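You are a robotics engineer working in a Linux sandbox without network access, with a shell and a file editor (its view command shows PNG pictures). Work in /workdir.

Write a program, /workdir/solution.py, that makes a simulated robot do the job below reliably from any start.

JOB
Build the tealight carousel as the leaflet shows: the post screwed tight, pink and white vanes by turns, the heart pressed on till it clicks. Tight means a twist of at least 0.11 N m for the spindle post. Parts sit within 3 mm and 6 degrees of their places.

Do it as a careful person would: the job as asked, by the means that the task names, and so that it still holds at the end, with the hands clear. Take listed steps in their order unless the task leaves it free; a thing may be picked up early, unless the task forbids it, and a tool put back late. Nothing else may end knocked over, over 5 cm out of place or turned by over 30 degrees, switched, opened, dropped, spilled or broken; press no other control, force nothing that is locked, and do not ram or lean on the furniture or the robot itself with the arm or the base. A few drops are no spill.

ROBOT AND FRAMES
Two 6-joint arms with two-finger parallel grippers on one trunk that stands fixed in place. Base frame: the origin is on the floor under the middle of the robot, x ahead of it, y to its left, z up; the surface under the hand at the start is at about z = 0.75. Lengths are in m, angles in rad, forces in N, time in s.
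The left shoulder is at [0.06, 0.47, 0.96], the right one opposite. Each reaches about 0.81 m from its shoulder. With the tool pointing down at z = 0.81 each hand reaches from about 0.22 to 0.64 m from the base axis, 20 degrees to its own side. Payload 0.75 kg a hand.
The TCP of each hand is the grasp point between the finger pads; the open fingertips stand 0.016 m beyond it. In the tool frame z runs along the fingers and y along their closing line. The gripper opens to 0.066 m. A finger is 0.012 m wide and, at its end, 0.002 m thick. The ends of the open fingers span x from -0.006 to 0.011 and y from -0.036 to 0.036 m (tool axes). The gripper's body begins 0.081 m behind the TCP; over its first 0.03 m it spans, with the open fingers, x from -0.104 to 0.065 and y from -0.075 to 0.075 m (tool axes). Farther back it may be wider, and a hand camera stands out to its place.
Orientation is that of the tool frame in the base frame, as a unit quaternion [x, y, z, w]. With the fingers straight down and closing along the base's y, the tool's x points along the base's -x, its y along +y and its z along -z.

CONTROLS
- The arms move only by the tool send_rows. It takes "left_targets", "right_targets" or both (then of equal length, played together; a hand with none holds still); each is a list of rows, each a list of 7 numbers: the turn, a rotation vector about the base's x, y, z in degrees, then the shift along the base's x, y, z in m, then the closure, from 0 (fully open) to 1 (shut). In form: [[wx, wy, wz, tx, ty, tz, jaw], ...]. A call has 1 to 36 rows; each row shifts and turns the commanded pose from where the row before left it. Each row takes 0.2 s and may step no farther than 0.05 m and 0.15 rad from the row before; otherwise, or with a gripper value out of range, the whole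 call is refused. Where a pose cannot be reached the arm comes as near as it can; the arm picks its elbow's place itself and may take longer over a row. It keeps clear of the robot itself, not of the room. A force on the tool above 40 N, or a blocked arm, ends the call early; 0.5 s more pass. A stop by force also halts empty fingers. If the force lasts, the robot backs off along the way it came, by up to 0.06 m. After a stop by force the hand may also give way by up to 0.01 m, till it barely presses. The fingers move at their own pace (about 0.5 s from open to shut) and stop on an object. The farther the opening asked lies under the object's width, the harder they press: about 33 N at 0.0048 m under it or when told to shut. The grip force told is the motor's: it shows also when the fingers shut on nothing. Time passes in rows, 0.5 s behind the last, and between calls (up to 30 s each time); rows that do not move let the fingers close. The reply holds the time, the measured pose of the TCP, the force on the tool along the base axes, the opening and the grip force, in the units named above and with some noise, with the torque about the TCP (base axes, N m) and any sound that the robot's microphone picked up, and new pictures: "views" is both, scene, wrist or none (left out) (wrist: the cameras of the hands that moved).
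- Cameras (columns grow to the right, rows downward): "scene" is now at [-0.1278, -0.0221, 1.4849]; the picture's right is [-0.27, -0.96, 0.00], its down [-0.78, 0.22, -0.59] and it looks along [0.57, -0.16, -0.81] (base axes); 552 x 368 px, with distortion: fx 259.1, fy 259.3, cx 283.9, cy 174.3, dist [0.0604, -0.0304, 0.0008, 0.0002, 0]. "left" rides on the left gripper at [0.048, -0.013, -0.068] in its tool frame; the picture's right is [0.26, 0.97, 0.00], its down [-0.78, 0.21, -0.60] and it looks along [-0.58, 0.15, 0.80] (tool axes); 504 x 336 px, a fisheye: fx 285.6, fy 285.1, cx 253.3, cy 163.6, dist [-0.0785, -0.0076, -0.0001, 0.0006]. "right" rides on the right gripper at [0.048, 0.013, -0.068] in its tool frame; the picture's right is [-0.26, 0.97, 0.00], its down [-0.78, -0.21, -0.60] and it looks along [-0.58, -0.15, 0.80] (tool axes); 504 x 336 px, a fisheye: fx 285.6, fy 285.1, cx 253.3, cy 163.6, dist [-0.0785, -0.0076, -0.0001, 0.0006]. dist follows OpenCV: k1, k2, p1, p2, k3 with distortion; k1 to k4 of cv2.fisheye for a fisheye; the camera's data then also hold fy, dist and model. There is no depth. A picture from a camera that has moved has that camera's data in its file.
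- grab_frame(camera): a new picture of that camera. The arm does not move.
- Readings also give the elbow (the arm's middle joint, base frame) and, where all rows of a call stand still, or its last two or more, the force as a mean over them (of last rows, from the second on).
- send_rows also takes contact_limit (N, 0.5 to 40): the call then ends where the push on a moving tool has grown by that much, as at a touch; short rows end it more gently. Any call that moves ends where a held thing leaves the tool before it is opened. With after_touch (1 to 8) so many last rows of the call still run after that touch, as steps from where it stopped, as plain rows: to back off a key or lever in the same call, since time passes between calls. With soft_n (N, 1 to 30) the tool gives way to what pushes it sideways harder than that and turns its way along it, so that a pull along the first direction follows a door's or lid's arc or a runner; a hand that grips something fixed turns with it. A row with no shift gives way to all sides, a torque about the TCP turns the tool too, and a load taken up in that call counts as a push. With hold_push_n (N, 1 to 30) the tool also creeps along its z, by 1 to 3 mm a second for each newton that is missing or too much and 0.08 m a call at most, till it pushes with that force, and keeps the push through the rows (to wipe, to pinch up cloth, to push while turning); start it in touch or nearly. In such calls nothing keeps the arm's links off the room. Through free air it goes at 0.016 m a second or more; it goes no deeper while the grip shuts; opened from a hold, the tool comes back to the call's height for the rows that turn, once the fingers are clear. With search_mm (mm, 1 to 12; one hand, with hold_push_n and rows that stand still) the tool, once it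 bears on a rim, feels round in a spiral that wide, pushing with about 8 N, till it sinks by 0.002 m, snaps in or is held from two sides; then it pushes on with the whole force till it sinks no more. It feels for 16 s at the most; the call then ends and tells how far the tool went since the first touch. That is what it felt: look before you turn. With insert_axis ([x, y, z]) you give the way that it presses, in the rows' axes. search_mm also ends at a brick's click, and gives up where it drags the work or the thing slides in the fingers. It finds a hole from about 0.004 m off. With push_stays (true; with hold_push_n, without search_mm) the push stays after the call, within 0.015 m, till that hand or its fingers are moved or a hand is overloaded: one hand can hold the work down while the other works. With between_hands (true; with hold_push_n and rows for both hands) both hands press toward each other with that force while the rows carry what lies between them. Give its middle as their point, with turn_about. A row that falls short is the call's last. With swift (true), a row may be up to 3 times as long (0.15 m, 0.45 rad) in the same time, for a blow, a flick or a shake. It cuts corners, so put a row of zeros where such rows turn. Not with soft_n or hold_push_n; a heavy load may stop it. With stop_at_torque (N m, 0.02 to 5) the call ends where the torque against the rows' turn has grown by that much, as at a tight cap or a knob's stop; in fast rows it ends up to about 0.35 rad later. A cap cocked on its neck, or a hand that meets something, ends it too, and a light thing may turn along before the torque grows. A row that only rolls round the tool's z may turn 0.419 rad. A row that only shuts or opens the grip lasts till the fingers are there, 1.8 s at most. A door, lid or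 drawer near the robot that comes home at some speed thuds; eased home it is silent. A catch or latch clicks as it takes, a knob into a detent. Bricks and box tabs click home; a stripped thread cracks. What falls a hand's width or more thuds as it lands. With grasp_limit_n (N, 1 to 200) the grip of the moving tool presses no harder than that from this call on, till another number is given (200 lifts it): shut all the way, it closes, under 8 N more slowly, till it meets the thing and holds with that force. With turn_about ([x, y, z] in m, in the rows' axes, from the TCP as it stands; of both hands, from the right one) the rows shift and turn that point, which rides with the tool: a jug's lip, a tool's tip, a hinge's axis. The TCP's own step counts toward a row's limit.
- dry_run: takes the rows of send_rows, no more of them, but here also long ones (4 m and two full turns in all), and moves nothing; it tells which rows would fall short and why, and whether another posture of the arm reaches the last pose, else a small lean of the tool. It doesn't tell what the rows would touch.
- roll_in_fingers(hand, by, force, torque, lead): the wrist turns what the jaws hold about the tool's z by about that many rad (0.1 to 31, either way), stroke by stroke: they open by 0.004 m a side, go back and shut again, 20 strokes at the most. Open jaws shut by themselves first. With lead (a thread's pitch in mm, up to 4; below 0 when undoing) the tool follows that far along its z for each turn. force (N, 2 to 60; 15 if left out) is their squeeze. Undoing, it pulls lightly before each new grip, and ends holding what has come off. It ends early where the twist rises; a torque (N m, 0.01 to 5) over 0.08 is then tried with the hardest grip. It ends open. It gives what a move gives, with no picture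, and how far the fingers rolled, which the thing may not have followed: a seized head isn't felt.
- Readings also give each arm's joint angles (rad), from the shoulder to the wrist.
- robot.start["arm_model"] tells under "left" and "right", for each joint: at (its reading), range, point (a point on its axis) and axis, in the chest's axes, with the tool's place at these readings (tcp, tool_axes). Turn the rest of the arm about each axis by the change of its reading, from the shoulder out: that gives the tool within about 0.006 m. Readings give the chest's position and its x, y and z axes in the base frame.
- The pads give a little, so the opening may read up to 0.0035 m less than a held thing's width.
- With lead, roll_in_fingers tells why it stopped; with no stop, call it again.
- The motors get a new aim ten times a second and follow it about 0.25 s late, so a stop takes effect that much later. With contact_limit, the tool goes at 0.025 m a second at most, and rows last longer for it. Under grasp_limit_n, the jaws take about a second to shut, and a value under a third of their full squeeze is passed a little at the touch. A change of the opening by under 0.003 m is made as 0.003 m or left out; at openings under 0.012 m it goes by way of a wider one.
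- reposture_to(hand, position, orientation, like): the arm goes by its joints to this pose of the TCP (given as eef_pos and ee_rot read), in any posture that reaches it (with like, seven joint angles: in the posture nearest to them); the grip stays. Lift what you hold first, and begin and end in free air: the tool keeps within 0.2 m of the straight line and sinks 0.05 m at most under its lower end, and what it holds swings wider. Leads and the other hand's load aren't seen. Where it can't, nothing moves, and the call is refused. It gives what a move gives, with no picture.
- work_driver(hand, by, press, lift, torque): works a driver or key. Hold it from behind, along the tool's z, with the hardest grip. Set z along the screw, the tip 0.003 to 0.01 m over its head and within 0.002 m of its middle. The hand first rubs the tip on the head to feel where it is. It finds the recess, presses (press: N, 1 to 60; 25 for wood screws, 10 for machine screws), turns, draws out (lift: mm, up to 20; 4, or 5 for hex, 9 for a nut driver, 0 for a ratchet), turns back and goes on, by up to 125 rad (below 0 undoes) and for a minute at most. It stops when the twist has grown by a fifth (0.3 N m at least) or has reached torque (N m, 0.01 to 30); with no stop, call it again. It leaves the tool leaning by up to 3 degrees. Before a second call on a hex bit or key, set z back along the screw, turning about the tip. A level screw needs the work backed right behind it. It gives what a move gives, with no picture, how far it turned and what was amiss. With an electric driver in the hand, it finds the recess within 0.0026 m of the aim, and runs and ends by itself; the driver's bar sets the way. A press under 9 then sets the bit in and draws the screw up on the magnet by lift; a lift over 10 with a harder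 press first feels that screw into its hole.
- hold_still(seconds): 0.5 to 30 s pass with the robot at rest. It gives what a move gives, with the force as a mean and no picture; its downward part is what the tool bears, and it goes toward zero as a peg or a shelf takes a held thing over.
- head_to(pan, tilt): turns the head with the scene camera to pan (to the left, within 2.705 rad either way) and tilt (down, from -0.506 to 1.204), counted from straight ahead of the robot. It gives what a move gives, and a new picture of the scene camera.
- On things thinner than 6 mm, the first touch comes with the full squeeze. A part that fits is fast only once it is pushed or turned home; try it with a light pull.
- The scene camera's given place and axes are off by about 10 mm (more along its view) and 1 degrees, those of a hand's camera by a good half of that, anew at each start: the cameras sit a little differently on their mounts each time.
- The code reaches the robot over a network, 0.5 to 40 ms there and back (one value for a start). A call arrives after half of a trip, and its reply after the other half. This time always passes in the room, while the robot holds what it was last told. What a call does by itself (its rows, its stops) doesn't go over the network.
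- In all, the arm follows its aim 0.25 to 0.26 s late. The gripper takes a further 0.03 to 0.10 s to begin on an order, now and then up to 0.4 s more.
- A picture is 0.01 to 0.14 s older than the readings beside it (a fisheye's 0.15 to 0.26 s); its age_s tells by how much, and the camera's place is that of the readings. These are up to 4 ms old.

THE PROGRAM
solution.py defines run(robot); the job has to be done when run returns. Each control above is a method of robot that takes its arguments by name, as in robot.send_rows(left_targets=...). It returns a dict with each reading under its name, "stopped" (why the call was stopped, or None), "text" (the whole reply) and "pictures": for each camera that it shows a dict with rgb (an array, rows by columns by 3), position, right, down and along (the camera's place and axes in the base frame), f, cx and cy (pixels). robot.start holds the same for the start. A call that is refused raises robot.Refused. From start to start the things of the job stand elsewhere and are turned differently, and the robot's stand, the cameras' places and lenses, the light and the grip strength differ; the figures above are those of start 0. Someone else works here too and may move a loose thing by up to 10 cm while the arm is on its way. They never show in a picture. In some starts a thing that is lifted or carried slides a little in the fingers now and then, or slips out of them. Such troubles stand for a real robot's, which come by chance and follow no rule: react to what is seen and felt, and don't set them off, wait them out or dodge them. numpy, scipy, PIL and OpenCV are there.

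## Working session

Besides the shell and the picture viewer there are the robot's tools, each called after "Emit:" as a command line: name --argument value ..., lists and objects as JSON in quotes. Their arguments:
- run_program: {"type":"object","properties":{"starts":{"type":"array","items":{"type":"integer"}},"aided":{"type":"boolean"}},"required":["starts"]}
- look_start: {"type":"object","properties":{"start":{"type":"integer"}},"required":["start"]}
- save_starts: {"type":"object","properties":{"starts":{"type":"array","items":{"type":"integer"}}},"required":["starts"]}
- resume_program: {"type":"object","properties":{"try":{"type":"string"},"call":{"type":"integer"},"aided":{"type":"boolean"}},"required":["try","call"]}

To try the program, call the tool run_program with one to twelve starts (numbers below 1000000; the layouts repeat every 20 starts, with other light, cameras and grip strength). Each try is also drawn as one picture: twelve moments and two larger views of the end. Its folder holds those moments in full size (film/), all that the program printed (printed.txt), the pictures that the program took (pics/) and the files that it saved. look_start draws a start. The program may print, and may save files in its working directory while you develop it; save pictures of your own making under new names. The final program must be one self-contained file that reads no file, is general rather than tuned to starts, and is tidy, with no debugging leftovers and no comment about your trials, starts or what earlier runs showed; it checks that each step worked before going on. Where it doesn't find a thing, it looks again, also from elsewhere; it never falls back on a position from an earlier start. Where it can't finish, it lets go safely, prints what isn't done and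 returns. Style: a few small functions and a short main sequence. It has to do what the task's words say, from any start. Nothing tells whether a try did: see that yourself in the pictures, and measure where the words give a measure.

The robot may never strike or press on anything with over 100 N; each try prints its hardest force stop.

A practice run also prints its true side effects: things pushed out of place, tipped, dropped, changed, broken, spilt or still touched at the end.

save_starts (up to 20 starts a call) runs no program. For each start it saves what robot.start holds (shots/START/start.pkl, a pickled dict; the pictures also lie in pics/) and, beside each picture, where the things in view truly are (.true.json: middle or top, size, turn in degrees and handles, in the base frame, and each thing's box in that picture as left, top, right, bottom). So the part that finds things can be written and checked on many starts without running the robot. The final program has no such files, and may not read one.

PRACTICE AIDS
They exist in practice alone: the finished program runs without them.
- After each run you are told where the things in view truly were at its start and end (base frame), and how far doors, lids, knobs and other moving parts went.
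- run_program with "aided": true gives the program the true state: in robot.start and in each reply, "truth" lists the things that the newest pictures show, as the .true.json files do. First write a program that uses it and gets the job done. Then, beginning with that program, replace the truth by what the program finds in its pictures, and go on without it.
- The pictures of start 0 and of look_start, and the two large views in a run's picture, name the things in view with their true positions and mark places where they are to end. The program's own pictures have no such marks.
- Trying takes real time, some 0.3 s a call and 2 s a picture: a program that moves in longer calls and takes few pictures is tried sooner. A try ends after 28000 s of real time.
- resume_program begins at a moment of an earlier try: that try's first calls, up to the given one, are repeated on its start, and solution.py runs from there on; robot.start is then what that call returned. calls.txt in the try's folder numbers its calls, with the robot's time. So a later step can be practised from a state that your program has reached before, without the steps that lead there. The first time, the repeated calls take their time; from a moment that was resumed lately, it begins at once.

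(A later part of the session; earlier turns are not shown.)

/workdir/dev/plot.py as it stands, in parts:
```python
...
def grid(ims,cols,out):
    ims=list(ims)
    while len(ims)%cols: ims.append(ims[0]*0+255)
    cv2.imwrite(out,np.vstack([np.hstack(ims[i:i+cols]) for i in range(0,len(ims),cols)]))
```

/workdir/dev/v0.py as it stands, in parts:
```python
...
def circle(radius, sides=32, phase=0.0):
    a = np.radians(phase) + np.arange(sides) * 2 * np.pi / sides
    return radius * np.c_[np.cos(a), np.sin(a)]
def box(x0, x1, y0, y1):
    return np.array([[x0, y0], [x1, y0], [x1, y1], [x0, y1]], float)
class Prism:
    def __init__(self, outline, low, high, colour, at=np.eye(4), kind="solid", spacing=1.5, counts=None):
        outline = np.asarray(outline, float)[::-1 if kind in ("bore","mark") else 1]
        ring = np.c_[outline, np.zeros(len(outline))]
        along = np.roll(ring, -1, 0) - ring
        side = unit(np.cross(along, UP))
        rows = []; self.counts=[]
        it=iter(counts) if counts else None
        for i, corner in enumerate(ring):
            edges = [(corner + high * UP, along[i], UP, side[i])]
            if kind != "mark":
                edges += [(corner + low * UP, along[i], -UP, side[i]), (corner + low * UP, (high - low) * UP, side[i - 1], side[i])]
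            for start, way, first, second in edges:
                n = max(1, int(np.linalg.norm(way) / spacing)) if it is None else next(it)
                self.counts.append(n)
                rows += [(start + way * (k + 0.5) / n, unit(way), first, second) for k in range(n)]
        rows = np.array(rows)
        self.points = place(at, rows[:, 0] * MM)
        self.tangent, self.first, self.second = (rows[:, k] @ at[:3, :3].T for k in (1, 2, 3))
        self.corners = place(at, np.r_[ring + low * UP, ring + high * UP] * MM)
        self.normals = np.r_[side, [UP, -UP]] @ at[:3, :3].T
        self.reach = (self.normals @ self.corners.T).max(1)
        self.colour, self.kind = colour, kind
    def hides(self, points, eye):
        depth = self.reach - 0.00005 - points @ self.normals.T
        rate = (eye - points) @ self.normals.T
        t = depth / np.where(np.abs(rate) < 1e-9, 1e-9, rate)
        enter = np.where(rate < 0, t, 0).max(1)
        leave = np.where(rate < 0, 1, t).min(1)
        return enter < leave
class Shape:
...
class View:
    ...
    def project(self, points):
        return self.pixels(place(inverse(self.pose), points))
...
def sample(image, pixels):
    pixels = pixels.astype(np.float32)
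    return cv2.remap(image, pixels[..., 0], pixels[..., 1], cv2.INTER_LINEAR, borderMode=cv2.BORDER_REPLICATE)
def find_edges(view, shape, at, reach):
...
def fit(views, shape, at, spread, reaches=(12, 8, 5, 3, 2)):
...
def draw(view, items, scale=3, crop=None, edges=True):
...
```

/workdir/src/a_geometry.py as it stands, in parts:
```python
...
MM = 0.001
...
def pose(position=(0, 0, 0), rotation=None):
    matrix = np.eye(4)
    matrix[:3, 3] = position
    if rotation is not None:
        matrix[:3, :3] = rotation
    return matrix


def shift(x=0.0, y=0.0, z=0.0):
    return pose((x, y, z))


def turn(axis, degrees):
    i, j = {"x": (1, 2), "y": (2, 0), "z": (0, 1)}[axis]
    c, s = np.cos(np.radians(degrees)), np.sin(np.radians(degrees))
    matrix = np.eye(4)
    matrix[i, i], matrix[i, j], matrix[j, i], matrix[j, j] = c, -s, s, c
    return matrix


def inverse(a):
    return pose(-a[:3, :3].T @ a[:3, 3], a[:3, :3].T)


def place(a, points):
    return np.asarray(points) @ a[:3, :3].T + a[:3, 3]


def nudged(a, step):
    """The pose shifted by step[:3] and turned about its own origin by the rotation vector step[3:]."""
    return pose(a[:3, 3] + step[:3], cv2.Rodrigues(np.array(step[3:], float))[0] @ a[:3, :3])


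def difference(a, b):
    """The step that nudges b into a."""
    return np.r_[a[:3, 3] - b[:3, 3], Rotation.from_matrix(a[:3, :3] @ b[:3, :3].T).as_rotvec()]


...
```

View /workdir/v/a.png

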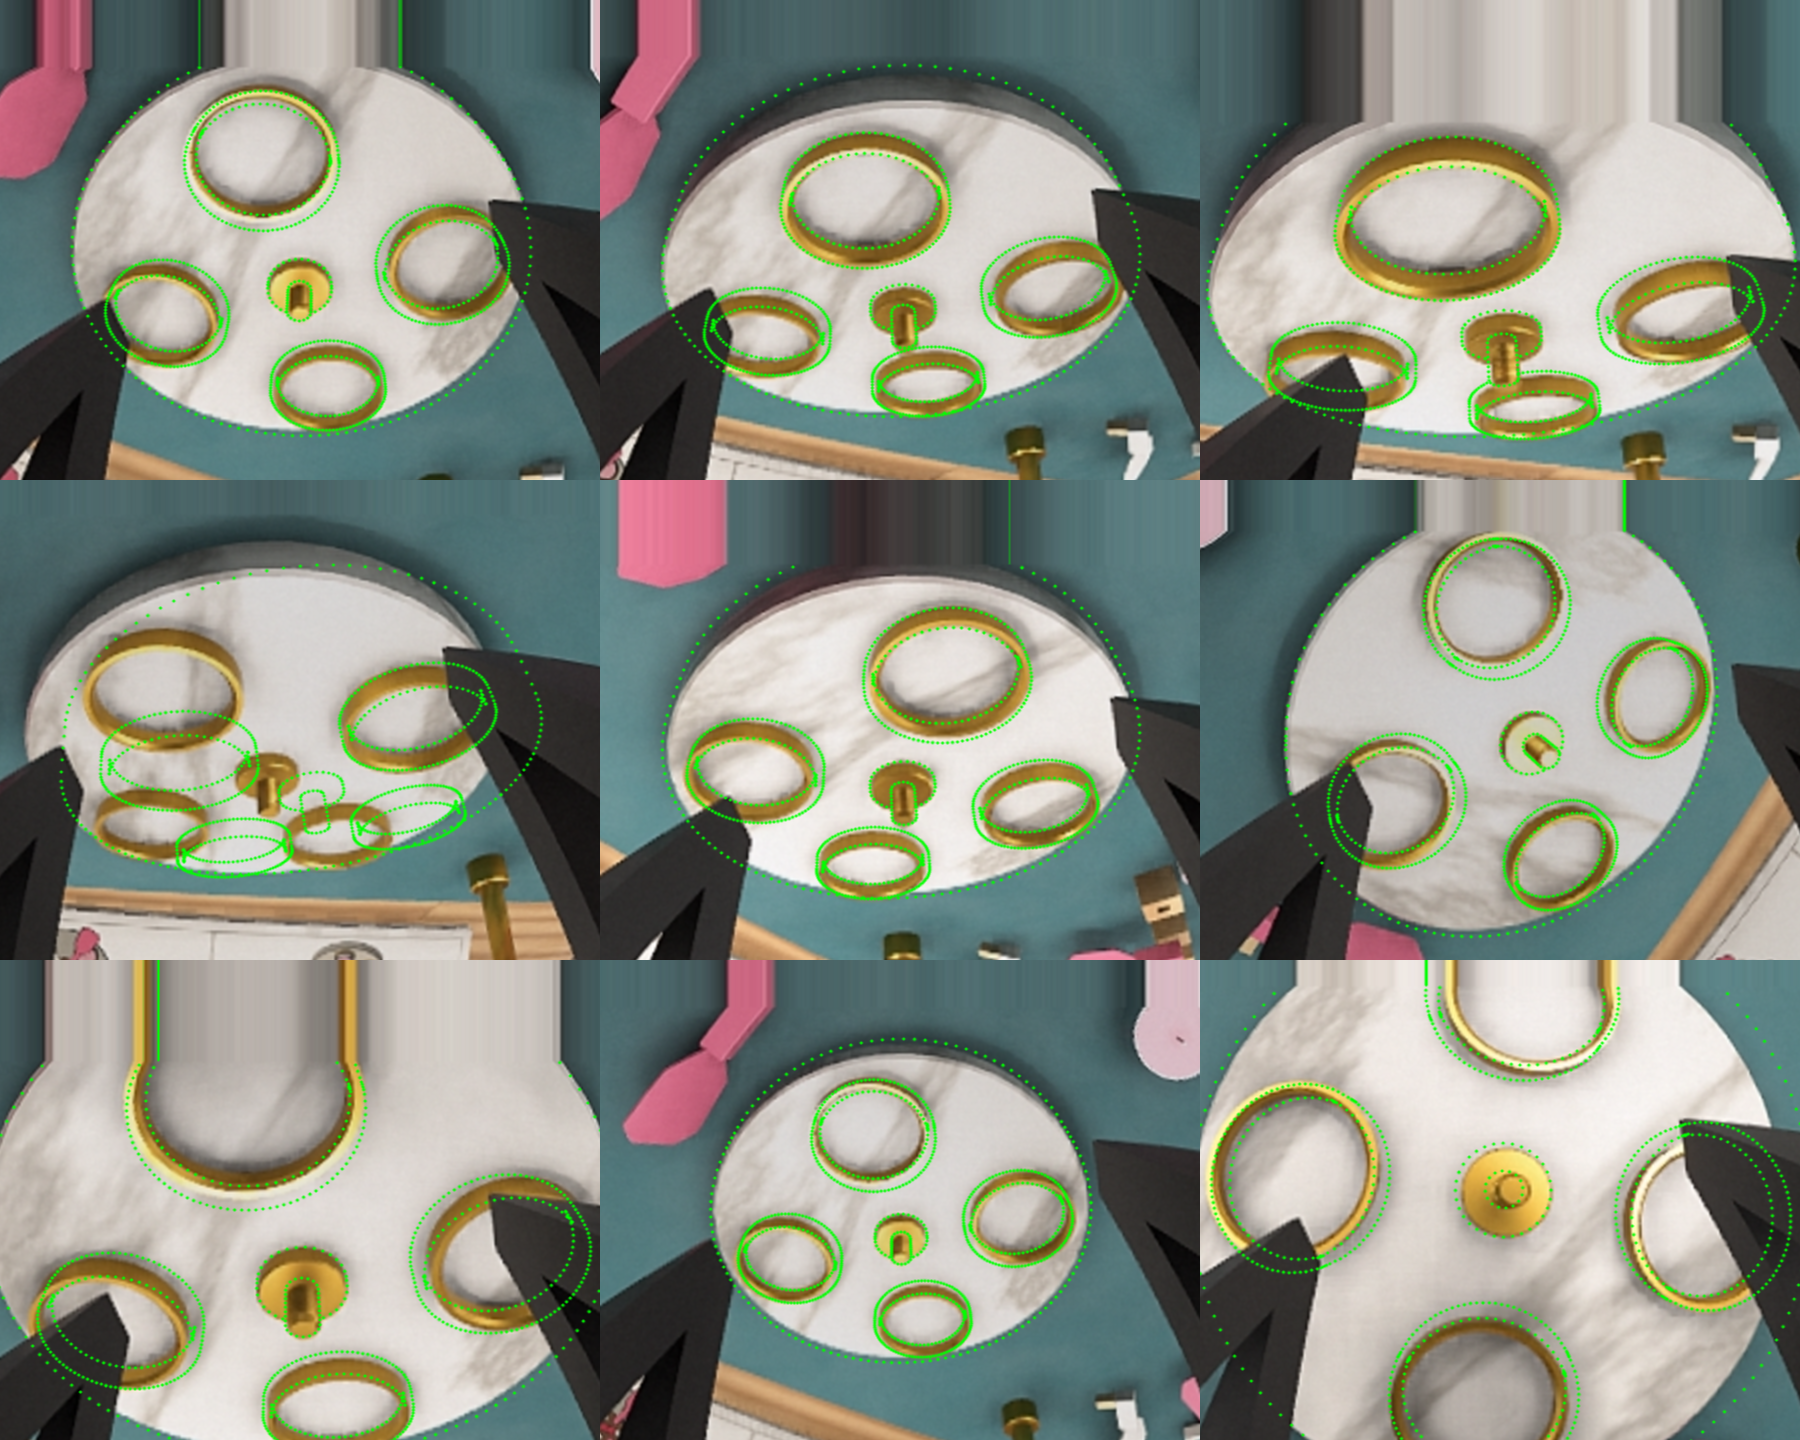

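```bash
cd /workdir; sed -i 's|n = max(1, int(np.linalg.norm(way) / spacing)) if it is None|n = max(1, int(np.linalg.norm(way) / spacing+0.3719)) if it is None|' dev/v0.py; cat > dev/ba.py <<'E'
# bundle adjustment of shape parameters, object poses and camera poses
def bundle(views, objs, builders, params, free, reaches=(6,4,3,2,2), camspread=None, verbose=True, iters=3):
    """objs: list of dict(kind, at, prior, spread, views=optional); builders[kind](**params[kind]) -> Shape; free: list of (kind,name)"""
    nv,no=len(views),len(objs); N=6*nv+6*no+len(free)
    prior_cam=[v.pose.copy() for v in views]
    for reach in reaches:
        shapes={k:builders[k](**params[k]) for k in params}
        obs=[]
        for i,v in enumerate(views):
            for j,o in enumerate(objs):
                if 'views' in o and i not in o['views']: continue
                s,px,n,w=find_edges(v,shapes[o['kind']],o['at'],reach)
                if len(s)==0: continue
                P=place(o['at'],shapes[o['kind']].points[s]); keep=w>0
                keep&=np.linalg.norm(P-v.pose[:3,3],axis=1)<o.get('range',0.3)
                dk=np.max([sample(v.maps['dark'],(px+k*n)[:,None])[:,0] for k in (3,5)],0)
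                if hasattr(v,'mask'): keep&=sample(v.mask,px[:,None])[:,0]<0.1
                for j2,o2 in enumerate(objs):
                    if j2!=j and o2['kind']!='board' and keep.any():
                        Ti=inverse(o2['at'])
                        for sol in shapes[o2['kind']].solids: keep&=~sol.hides(place(Ti,P),(Ti@v.pose)[:3,3])
                if keep.sum()>4: obs.append((i,j,s[keep],px[keep],n[keep],w[keep]))
        for it in range(iters):
            shapes={k:builders[k](**params[k]) for k in params}
            dsh=[]
            for k,name in free:
                p=dict(params[k]); p[name]+=1e-3
                dsh.append((builders[k](**p).points-shapes[k].points)/1e-3)
            H=np.zeros((N,N)); g=np.zeros(N); allm=[]
            scale=max(0.5,reach*0.5**it/2)
            for i,j,s,px,n,w in obs:
                v,o=views[i],objs[j]; X=place(o['at'],shapes[o['kind']].points[s])
                m=np.einsum('ij,ij->i',v.project(X)-px,n)
                G=np.array([np.einsum('ij,ij->i',v.project(X+1e-6*e)-px,n)-m for e in np.eye(3)]).T/1e-6
                cols=list(range(6*i,6*i+6))+list(range(6*nv+6*j,6*nv+6*j+6))
                J=[-G,-np.cross(X-v.pose[:3,3],G),G,np.cross(X-o['at'][:3,3],G)]
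                for f,(k,name) in enumerate(free):
                    if k==o['kind']: cols.append(6*nv+6*no+f); J.append(np.einsum('ij,ij->i',G,dsh[f][s]@o['at'][:3,:3].T)[:,None])
                J=np.hstack(J); ww=w/(1+(m/scale)**2)/max(1,scale)**2
                H[np.ix_(cols,cols)]+=J.T@(J*ww[:,None]); g[cols]+=J.T@(ww*m); allm.append(m)
            for i,v in enumerate(views):
                k=1/np.square(camspread or [.02]*3+[.1]*3); sl=slice(6*i,6*i+6); H[sl,sl]+=np.diag(k); g[sl]+=k*difference(v.pose,prior_cam[i])
            for j,o in enumerate(objs):
                k=1/np.square(o['spread']); sl=slice(6*nv+6*j,6*nv+6*j+6); H[sl,sl]+=np.diag(k); g[sl]+=k*difference(o['at'],o['prior'])
            for f in range(len(free)): H[N-len(free)+f,N-len(free)+f]+=0.3
            d=-np.linalg.solve(H,g)
            for i,v in enumerate(views): v.pose=nudged(v.pose,d[6*i:6*i+6])
            for j,o in enumerate(objs): o['at']=nudged(o['at'],d[6*nv+6*j:6*nv+6*j+6])
            for f,(k,name) in enumerate(free): params[k][name]+=d[6*nv+6*no+f]
        m=np.concatenate(allm)
        if verbose: print('reach',reach,'n',len(m),'median',np.median(abs(m)).round(3),'inl',(abs(m)<1).mean().round(2))
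    C=np.linalg.inv(H); sd=np.sqrt(np.diag(C))
    for i,v in enumerate(views): v.sd=sd[6*i:6*i+6]
    if verbose:
        for k in params: print(k,' '.join(f"{name}={params[k][name]:.2f}({sd[N-len(free)+f]:.2f})" for f,(kk,name) in enumerate(free) if kk==k))
def obj(kind,at,spread=[1e-6]*6,**kw): return dict(kind=kind,at=at.copy(),prior=at.copy(),spread=spread,**kw)
def plinth(R=84,H=18,rr=54,ro=22,ri=19.5,rh=6,cr=11,ch=3,sr=4,sh=12,cf=1.5):
    ps=[Prism(circle(R,64),-H,-cf,'grey',spacing=4),Prism(circle(R-cf,64),-cf,0,'grey',spacing=4),Prism(circle(cr),0,ch,'gold'),Prism(circle(sr,16),ch,ch+sh,'gold')]
    for k in range(4):
        at=turn('z',45+90*k)@shift(rr*MM)
        ps+=[Prism(circle(ro),0,rh,'gold',at,'wall'),Prism(circle(ri),0,rh,'gold',at,'bore')]
    return Shape(*ps)
import inspect
def defaults(f): return {k:float(p.default) for k,p in inspect.signature(f).parameters.items() if not isinstance(p.default,str)}
E
python3 - <<'E'
exec(open('/workdir/dev/v0.py').read()); exec(open('/workdir/dev/ba.py').read())
D=pickle.load(open('d4/all.pkl','rb'))
S=plinth(); V=[]; T0=shift(.49,-.065,.777)
for e in D[:11]:
    v=View(e['pic'])
    T,q,sd=fit([v],S,shift(-.004,-.008,-.004)@T0@turn('z',-4.5),[.02]*3+[.1]*3,(30,20,12,8,5,3,2))
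    v.pose=T0@inverse(T)@v.pose; V.append(v); print(round(q,2),end=' ')
P={'plinth':defaults(plinth)}
bundle(V,[obj('plinth',T0)],{'plinth':plinth},P,[('plinth',k) for k in P['plinth'] if k!='R'],reaches=(10,8,6,4,3,2,2))
S=plinth(**P['plinth'])
for v,e in zip(V,D):
    d=difference(v.pose,View(e['pic']).pose); print((d[:3]*1000).round(1),np.degrees(d[3:]).round(2),(v.sd*1000).round(2))
grid([draw(V[i],[(S,T0)],3,(900,600)) for i in (2,3,8,10)],2,'v/a.png')
E
```

```text
0.7 0.6 0.57 0.63 0.7 0.67 0.8 0.74 0.59 0.74 0.63 reach 10 n 9577 median 3.036 inl 0.24Traceback (most recent call last):
  File "<stdin>", line 9, in <module>
  File "<string>", line 32, in bundle
IndexError: index 2979 is out of bounds for axis 0 with size 2976
```

View /workdir/v/a.png

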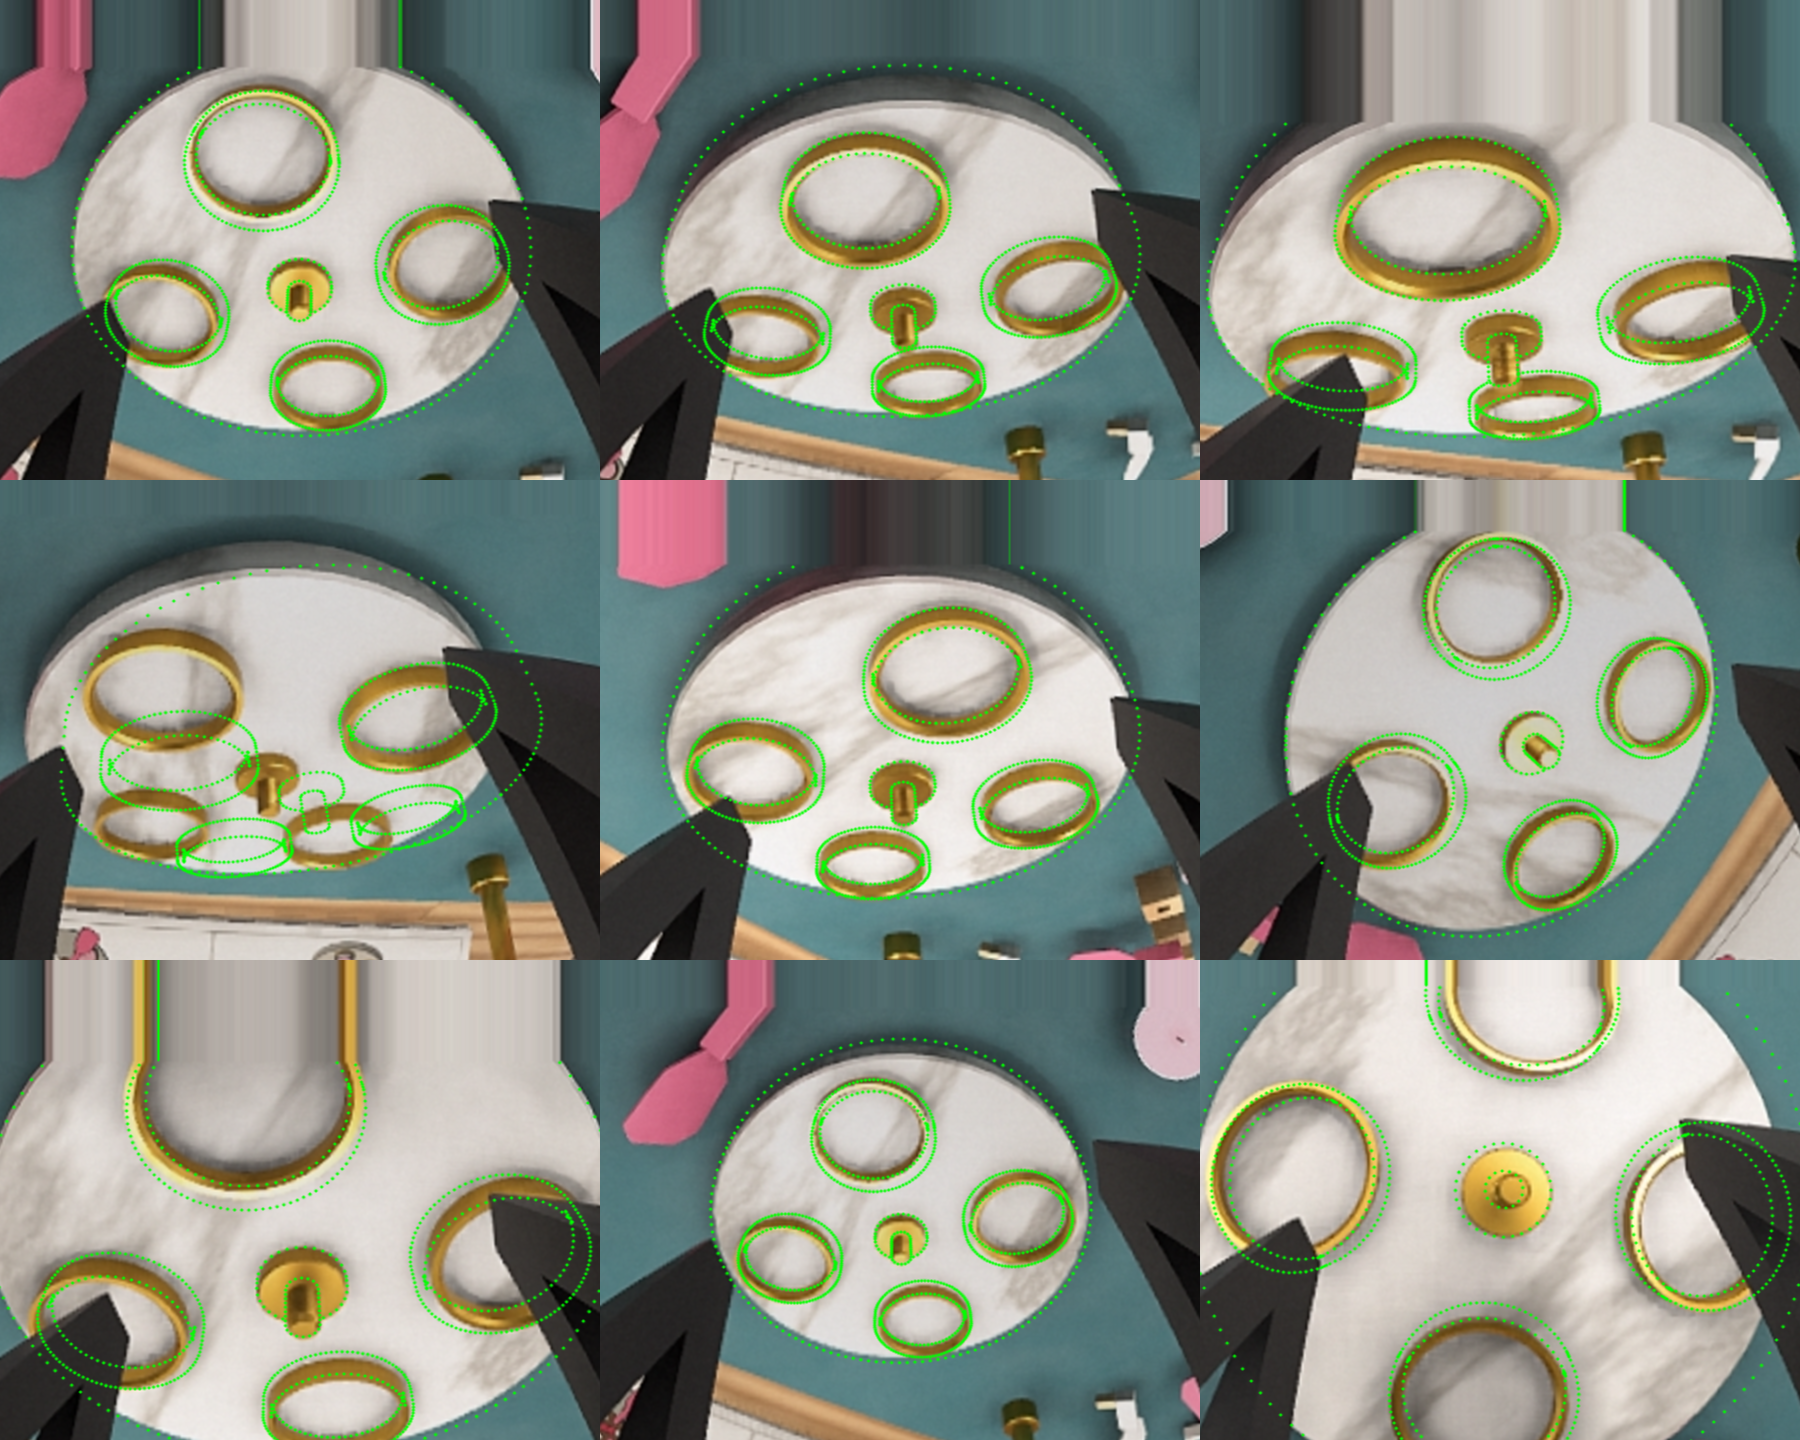

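```bash
cd /workdir; python3 - <<'E'
s=open('dev/v0.py').read()
s=s.replace("it=iter(counts) if counts else None","it=iter(FROZEN.pop(0)) if FROZEN else None").replace("class Prism:","FROZEN=[]\nclass Prism:")
open('dev/v0.py','w').write(s)
s=open('dev/ba.py').read()
s=s.replace("    for reach in reaches:\n        shapes={k:builders[k](**params[k]) for k in params}\n","    def build(k,p):\n        FROZEN[:]=[q.counts for q in first[k].prisms]; return builders[k](**p)\n    first={k:builders[k](**params[k]) for k in params}\n    for reach in reaches:\n        shapes={k:build(k,params[k]) for k in params}\n")
s=s.replace("            shapes={k:builders[k](**params[k]) for k in params}","            shapes={k:build(k,params[k]) for k in params}").replace("dsh.append((builders[k](**p)","dsh.append((build(k,p)")
open('dev/ba.py','w').write(s)
E
cat > dev/t1.py <<'E'
exec(open('/workdir/dev/v0.py').read()); exec(open('/workdir/dev/ba.py').read())
D=pickle.load(open('d4/all.pkl','rb'))
S=plinth(); V=[]; T0=shift(.49,-.065,.777)
for e in D[:11]:
    v=View(e['pic'])
    T,q,sd=fit([v],S,shift(-.004,-.008,-.004)@T0@turn('z',-4.5),[.02]*3+[.1]*3,(30,20,12,8,5,3,2))
    v.pose=T0@inverse(T)@v.pose; V.append(v); print(round(q,2),end=' ')
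P={'plinth':defaults(plinth)}
bundle(V,[obj('plinth',T0)],{'plinth':plinth},P,[('plinth',k) for k in P['plinth'] if k!='R'],reaches=(6,4,3,2,2))
S=plinth(**P['plinth'])
for v,e in zip(V,D):
    d=difference(v.pose,View(e['pic']).pose); print((d[:3]*1000).round(1),np.degrees(d[3:]).round(2),(v.sd*1000).round(2))
grid([draw(V[i],[(S,T0)],3,(800,520)) for i in (2,8)],2,'v/a.png')
pickle.dump([v.pose for v in V],open('d4/plinthposes.pkl','wb'))
E
python3 dev/t1.py
```

```text
0.7 0.6 0.57 0.63 0.7 0.67 0.8 0.74 0.59 0.74 0.63 reach 6 n 9494 median 0.504 inl 0.75
reach 4 n 9508 median 0.403 inl 0.78
reach 3 n 9429 median 0.351 inl 0.8
reach 2 n 9372 median 0.312 inl 0.81
reach 2 n 9372 median 0.307 inl 0.81
plinth H=15.91(0.31) rr=54.15(0.05) ro=22.68(0.03) ri=20.10(0.03) rh=6.52(0.06) cr=11.08(0.05) ch=4.49(0.14) sr=3.94(0.07) sh=11.55(0.23) cf=0.47(0.08)
[6.  0.7 5.5] [-1.11 -1.87  5.  ] [0.35 0.39 0.39 1.97 1.96 1.2 ]
[4.4 1.2 6. ] [-1.72 -2.35  4.96] [0.24 0.27 0.33 1.48 1.38 1.22]
[3.1 1.7 6.9] [-2.05 -2.86  4.76] [0.16 0.18 0.2  1.12 1.15 1.08]
[ 4.1 -1.1  6.4] [-2.05 -2.06  4.96] [0.21 0.32 0.31 1.46 1.35 1.29]
[3.6 3.5 5.7] [-1.07 -2.51  4.78] [0.29 0.22 0.31 1.4  1.47 1.14]
[-2.2 -5.2  1.6] [-2.67 -2.62  4.41] [0.36 0.44 0.37 1.96 2.09 1.23]
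[-3.   8.5  6.8] [-1.91 -1.64  4.97] [0.36 0.29 0.34 1.85 1.68 1.16]
[-9.2  1.9  0.5] [-3.38 -2.07  4.38] [0.62 0.62 0.22 2.87 2.89 1.15]
[4.9 2.1 4.9] [-1.55 -2.27  4.81] [0.21 0.22 0.2  1.43 1.57 1.  ]
[6.  1.  5.2] [-1.14 -1.93  4.85] [0.58 0.68 0.57 2.62 2.65 1.75]
[-9.1  0.1  0.4] [-2.88 -1.99  4.49] [0.31 0.32 0.15 2.03 2.02 0.84]
```

```bash
cd /workdir; cat > dev/t2.py <<'E'
exec(open('/workdir/dev/v0.py').read()); exec(open('/workdir/dev/ba.py').read())
from scipy.optimize import least_squares
D=pickle.load(open('d4/all.pkl','rb')); C=pickle.load(open('d4/plinthposes.pkl','rb'))
def toolpose(e):
    r=e['r'];h=e['h']; return pose(r[h+'_eef_pos'],Rotation.from_quat(r[h+'_ee_rot']).as_matrix())
Ts=[toolpose(e) for e in D[:11]]; Cs=[View(e['pic']).pose for e in D[:11]]
def pred(x,T,Cr): return nudged(T,x[:6])@nudged(inverse(T)@Cr,x[6:])
def res(x): return np.concatenate([difference(c,pred(x,T,Cr))*([1000]*3+[300]*3) for c,T,Cr in zip(C,Ts,Cs)]+[x[6:9]*100,x[9:]*30])
x=least_squares(res,np.zeros(12)).x
print(x[:3]*1000,np.degrees(x[3:6]),x[6:9]*1000,np.degrees(x[9:]))
print((res(x)[:66].reshape(-1,6)*([1]*3+[57.3/300]*3)).round(2))
def board():
    ps=[Prism(box(-170,170,-380,380),-9,0,'teal',shift(-.02,0,-.018),spacing=5)]
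    for y in (170,232,294,-170,-232,-294):
        ps+=[Prism(box(-12,12,-12,12),0,20,'beige',shift(-.07,y*MM,-.018))]
    return Shape(*ps)
ims=[]
for i in (3,7,11,16,19,26):
    e=D[i]; v=View(e['pic']); v.pose=pred(x,toolpose(e),v.pose); T0=shift(.49,-.065,.777)
    ims.append(draw(v,[(board(),T0),(plinth(),T0)],1.3))
grid(ims,3,'v/a.png'); pickle.dump(x,open('d4/x.pkl','wb'))
E
python3 dev/t2.py
```

```text
[-1.4481  1.4757  2.9672] [-1.2951 -1.1885  1.8607] [-5.4366 -3.733  -1.2032] [-0.1742 -0.6575 -3.1709]
[[ 1.36 -1.32  0.61  0.05  0.06 -0.01]
 [-0.31  0.17 -0.05 -0.02  0.07  0.12]
 [-1.55  1.6   0.03  0.03 -0.02  0.21]
 [ 0.54  0.42  1.05  0.12  0.06  0.12]
 [-1.05 -0.83 -1.4   0.01  0.01 -0.02]
 [ 0.33 -0.05  0.36 -0.04 -0.05 -0.07]
 [-0.54 -0.31 -0.22 -0.02 -0.08 -0.05]
 [-0.27  1.09  0.   -0.19  0.03  0.06]
 [ 0.26  0.42 -0.43 -0.18 -0.18 -0.16]
 [ 1.34 -1.14  0.36  0.   -0.02 -0.17]
 [-0.1  -0.06 -0.31  0.17  0.04  0.04]]
```

View /workdir/v/a.png

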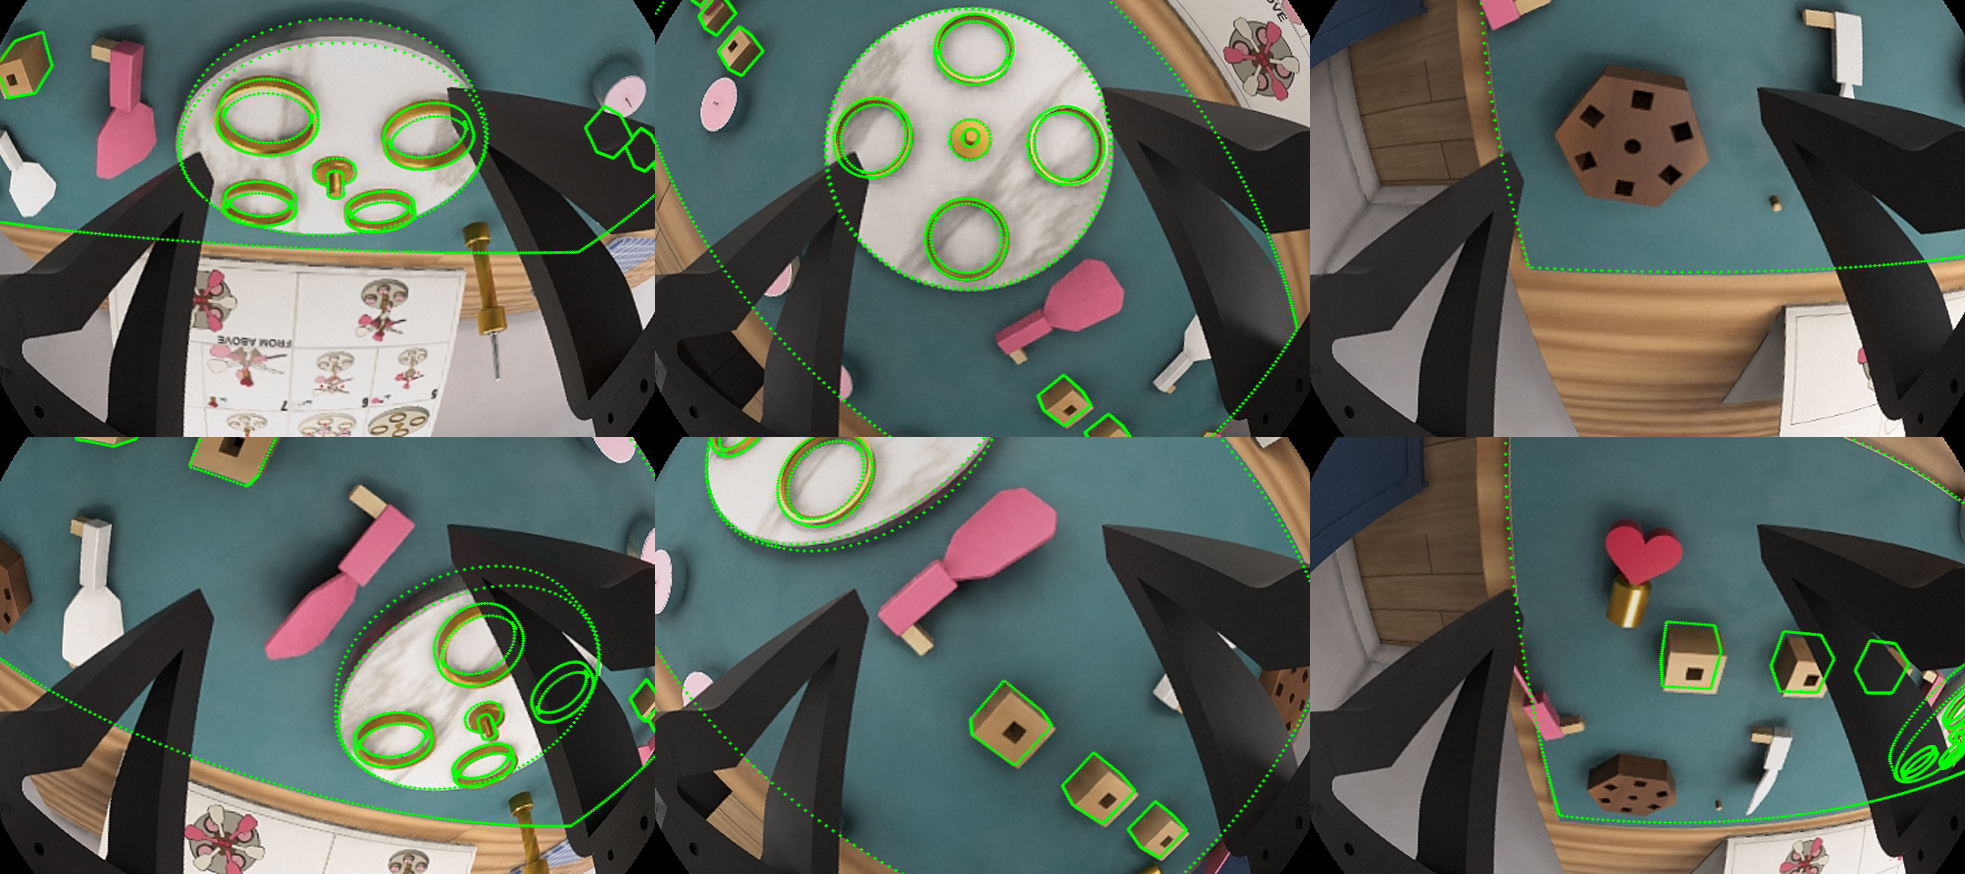

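```bash
cd /workdir; cat > dev/models.py <<'E'
def board(bx=-70,bw=12,bh=20,hw=3.3,x0=-190,x1=150,y1=380,b1=170,b2=232,b3=294):
    ps=[Prism(box(x0,x1,-y1,y1),0,0,'teal',kind='mark',spacing=5)]
    ps[0]=Prism(box(x0,x1,-y1,y1),-0.01,0,'teal',kind='wall',spacing=5)
    for y in (b1,b2,b3,-b1,-b2,-b3):
        at=shift(bx*MM,y*MM)
        ps+=[Prism(box(-bw,bw,-bw,bw),0,bh,'beige',at),Prism(box(-hw,hw,-hw,hw),0,bh,'beige',at,'mark',1.5)]
    return Shape(*ps)
def plinth(R=84,H=16,rr=54,ro=22.6,ri=20.1,rh=6.5,cr=11,ch=4.5,sr=4,sh=12,cf=0.5):
    ps=[Prism(circle(R,64),0,H-cf,'grey',spacing=4),Prism(circle(R-cf,64),H-cf,H,'grey',spacing=4),Prism(circle(cr),H,H+ch,'gold'),Prism(circle(sr,16),H+ch,H+ch+sh,'gold')]
    for k in range(4):
        at=turn('z',45+90*k)@shift(rr*MM)
        ps+=[Prism(circle(ro),H,H+rh,'gold',at,'wall'),Prism(circle(ri),H,H+rh,'gold',at,'bore')]
    return Shape(*ps)
def vane(colour='pink',pw=3,pl=14,x0=-4,x1=27,bw=4,bh=11,pitch=30,zc=5.5,th=1,a0=26,w0=4,a1=42,w1=19,a2=66,w2=21,a3=76,w3=11):
    half=[(a0,w0),(a1,w1),(a2,w2),(a3,w3)]
    out=[(a,-w) for a,w in half]+half[::-1]
    return Shape(Prism(box(-pw,pw,-pw,pw),-pl,0,'beige'),Prism(box(x0,x1,-bw,bw),0,bh,colour),Prism(out,-th,th,colour,shift(z=zc*MM)@turn('x',pitch)))
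def hub(R=33,H=18,hr=20,hw=3.3,cr=3.2):
    ps=[Prism(circle(R,6,30),0,H,'brown'),Prism(circle(cr,12),0,H,'brown',kind='mark')]
    ps+=[Prism(box(hr-hw,hr+hw,-hw,hw),0,H,'brown',turn('z',60*k),'mark') for k in range(6)]
    return Shape(*ps)
def post(fr=10,fh=12,sr=6.5,c0=85,cr=12.5,c1=102,pr=3,top=138):
    return Shape(Prism(circle(fr),0,fh,'gold'),Prism(circle(sr),fh,c0,'gold'),Prism(circle(cr),c0,c1,'gold'),Prism(circle(pr,16),c1,top,'any'))
def tea(R=19,H=16):
    return Shape(Prism(circle(R,48),H-0.01,H,'grey',spacing=3))
def heart(fr=7.5,fh=18,th=4,lr=8.5,lx=6.5,lz=33.5,tip=16,sx=12.5,sz=27.5):
    at=turn('x',90)
    return Shape(Prism(circle(fr,24),0,fh,'gold'),Prism(circle(lr,24)+[lx,lz],-th,th,'pink',at),Prism(circle(lr,24)+[-lx,lz],-th,th,'pink',at),Prism([(0,tip),(sx,sz),(0,lz),(-sx,sz)],-th,th,'pink',at))
E
cat > dev/t3.py <<'E'
exec(open('/workdir/dev/v0.py').read()); exec(open('/workdir/dev/ba.py').read()); exec(open('/workdir/dev/models.py').read())
D=pickle.load(open('d4/all.pkl','rb')); x=pickle.load(open('d4/x.pkl','rb'))
def toolpose(e):
    r=e['r'];h=e['h']; return pose(r[h+'_eef_pos'],Rotation.from_quat(r[h+'_ee_rot']).as_matrix())
def pred(x,T,Cr): return nudged(T,x[:6])@nudged(inverse(T)@Cr,x[6:])
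T0=shift(.49,-.065,.759); scene=Shape(*board().prisms,*plinth().prisms)
V=[];idx=list(range(33))
for i in idx:
    e=D[i]; v=View(e['pic']); v.pose=pred(x,toolpose(e),v.pose)
    T,q,sd=fit([v],scene,T0,[.003]*3+[.01]*3,(8,5,3,2)); v.pose=T0@inverse(T)@v.pose; V.append(v)
def best(views,S,cands,spread=[.005]*3+[.2]*3):
    r=[fit(views,S,c,spread,(12,8,5,3)) for c in cands]; print([round(a[1],2) for a in r]); return max(r,key=lambda a:a[1])[0]
ims=[]
res={}
for p in (30,-30):
  for s in (75,-75):
    S=vane(pitch=p); T=best(V[16:21],S,[shift(.459,-.179,.77)@turn('z',-10)@turn('x',s)@shift(-.036,0,-.0015)]); res[p,s]=T
    ims+=[draw(V[i],[(S,T)],2,(400,300)) for i in (16,17,19,20)]
S=hub(); T=best(V[11:16],S,[shift(.543,-.379,.759)@turn('z',-10+k) for k in (0,30)]); ims+=[draw(V[11],[(S,T)],2,(400,300))]; res['hub']=T
S=heart(); T=best(V[26:29],S,[shift(.378,-.389,.767)@turn('z',-99)@turn('x',s)@shift(z=-.021) for s in (95,-95)]); ims+=[draw(V[i],[(S,T)],3,(400,300)) for i in (26,27,28)]; res['heart']=T
grid(ims,4,'v/a.png'); pickle.dump((res,[v.pose for v in V]),open('d4/init.pkl','wb'))
E
python3 dev/t3.py
```

```text
[np.float32(0.54)]
[np.float32(0.63)]
[np.float32(0.19)]
[np.float32(0.32)]
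[np.float32(0.63), np.float32(0.12)]
[np.float32(0.58), np.float32(0.05)]
```

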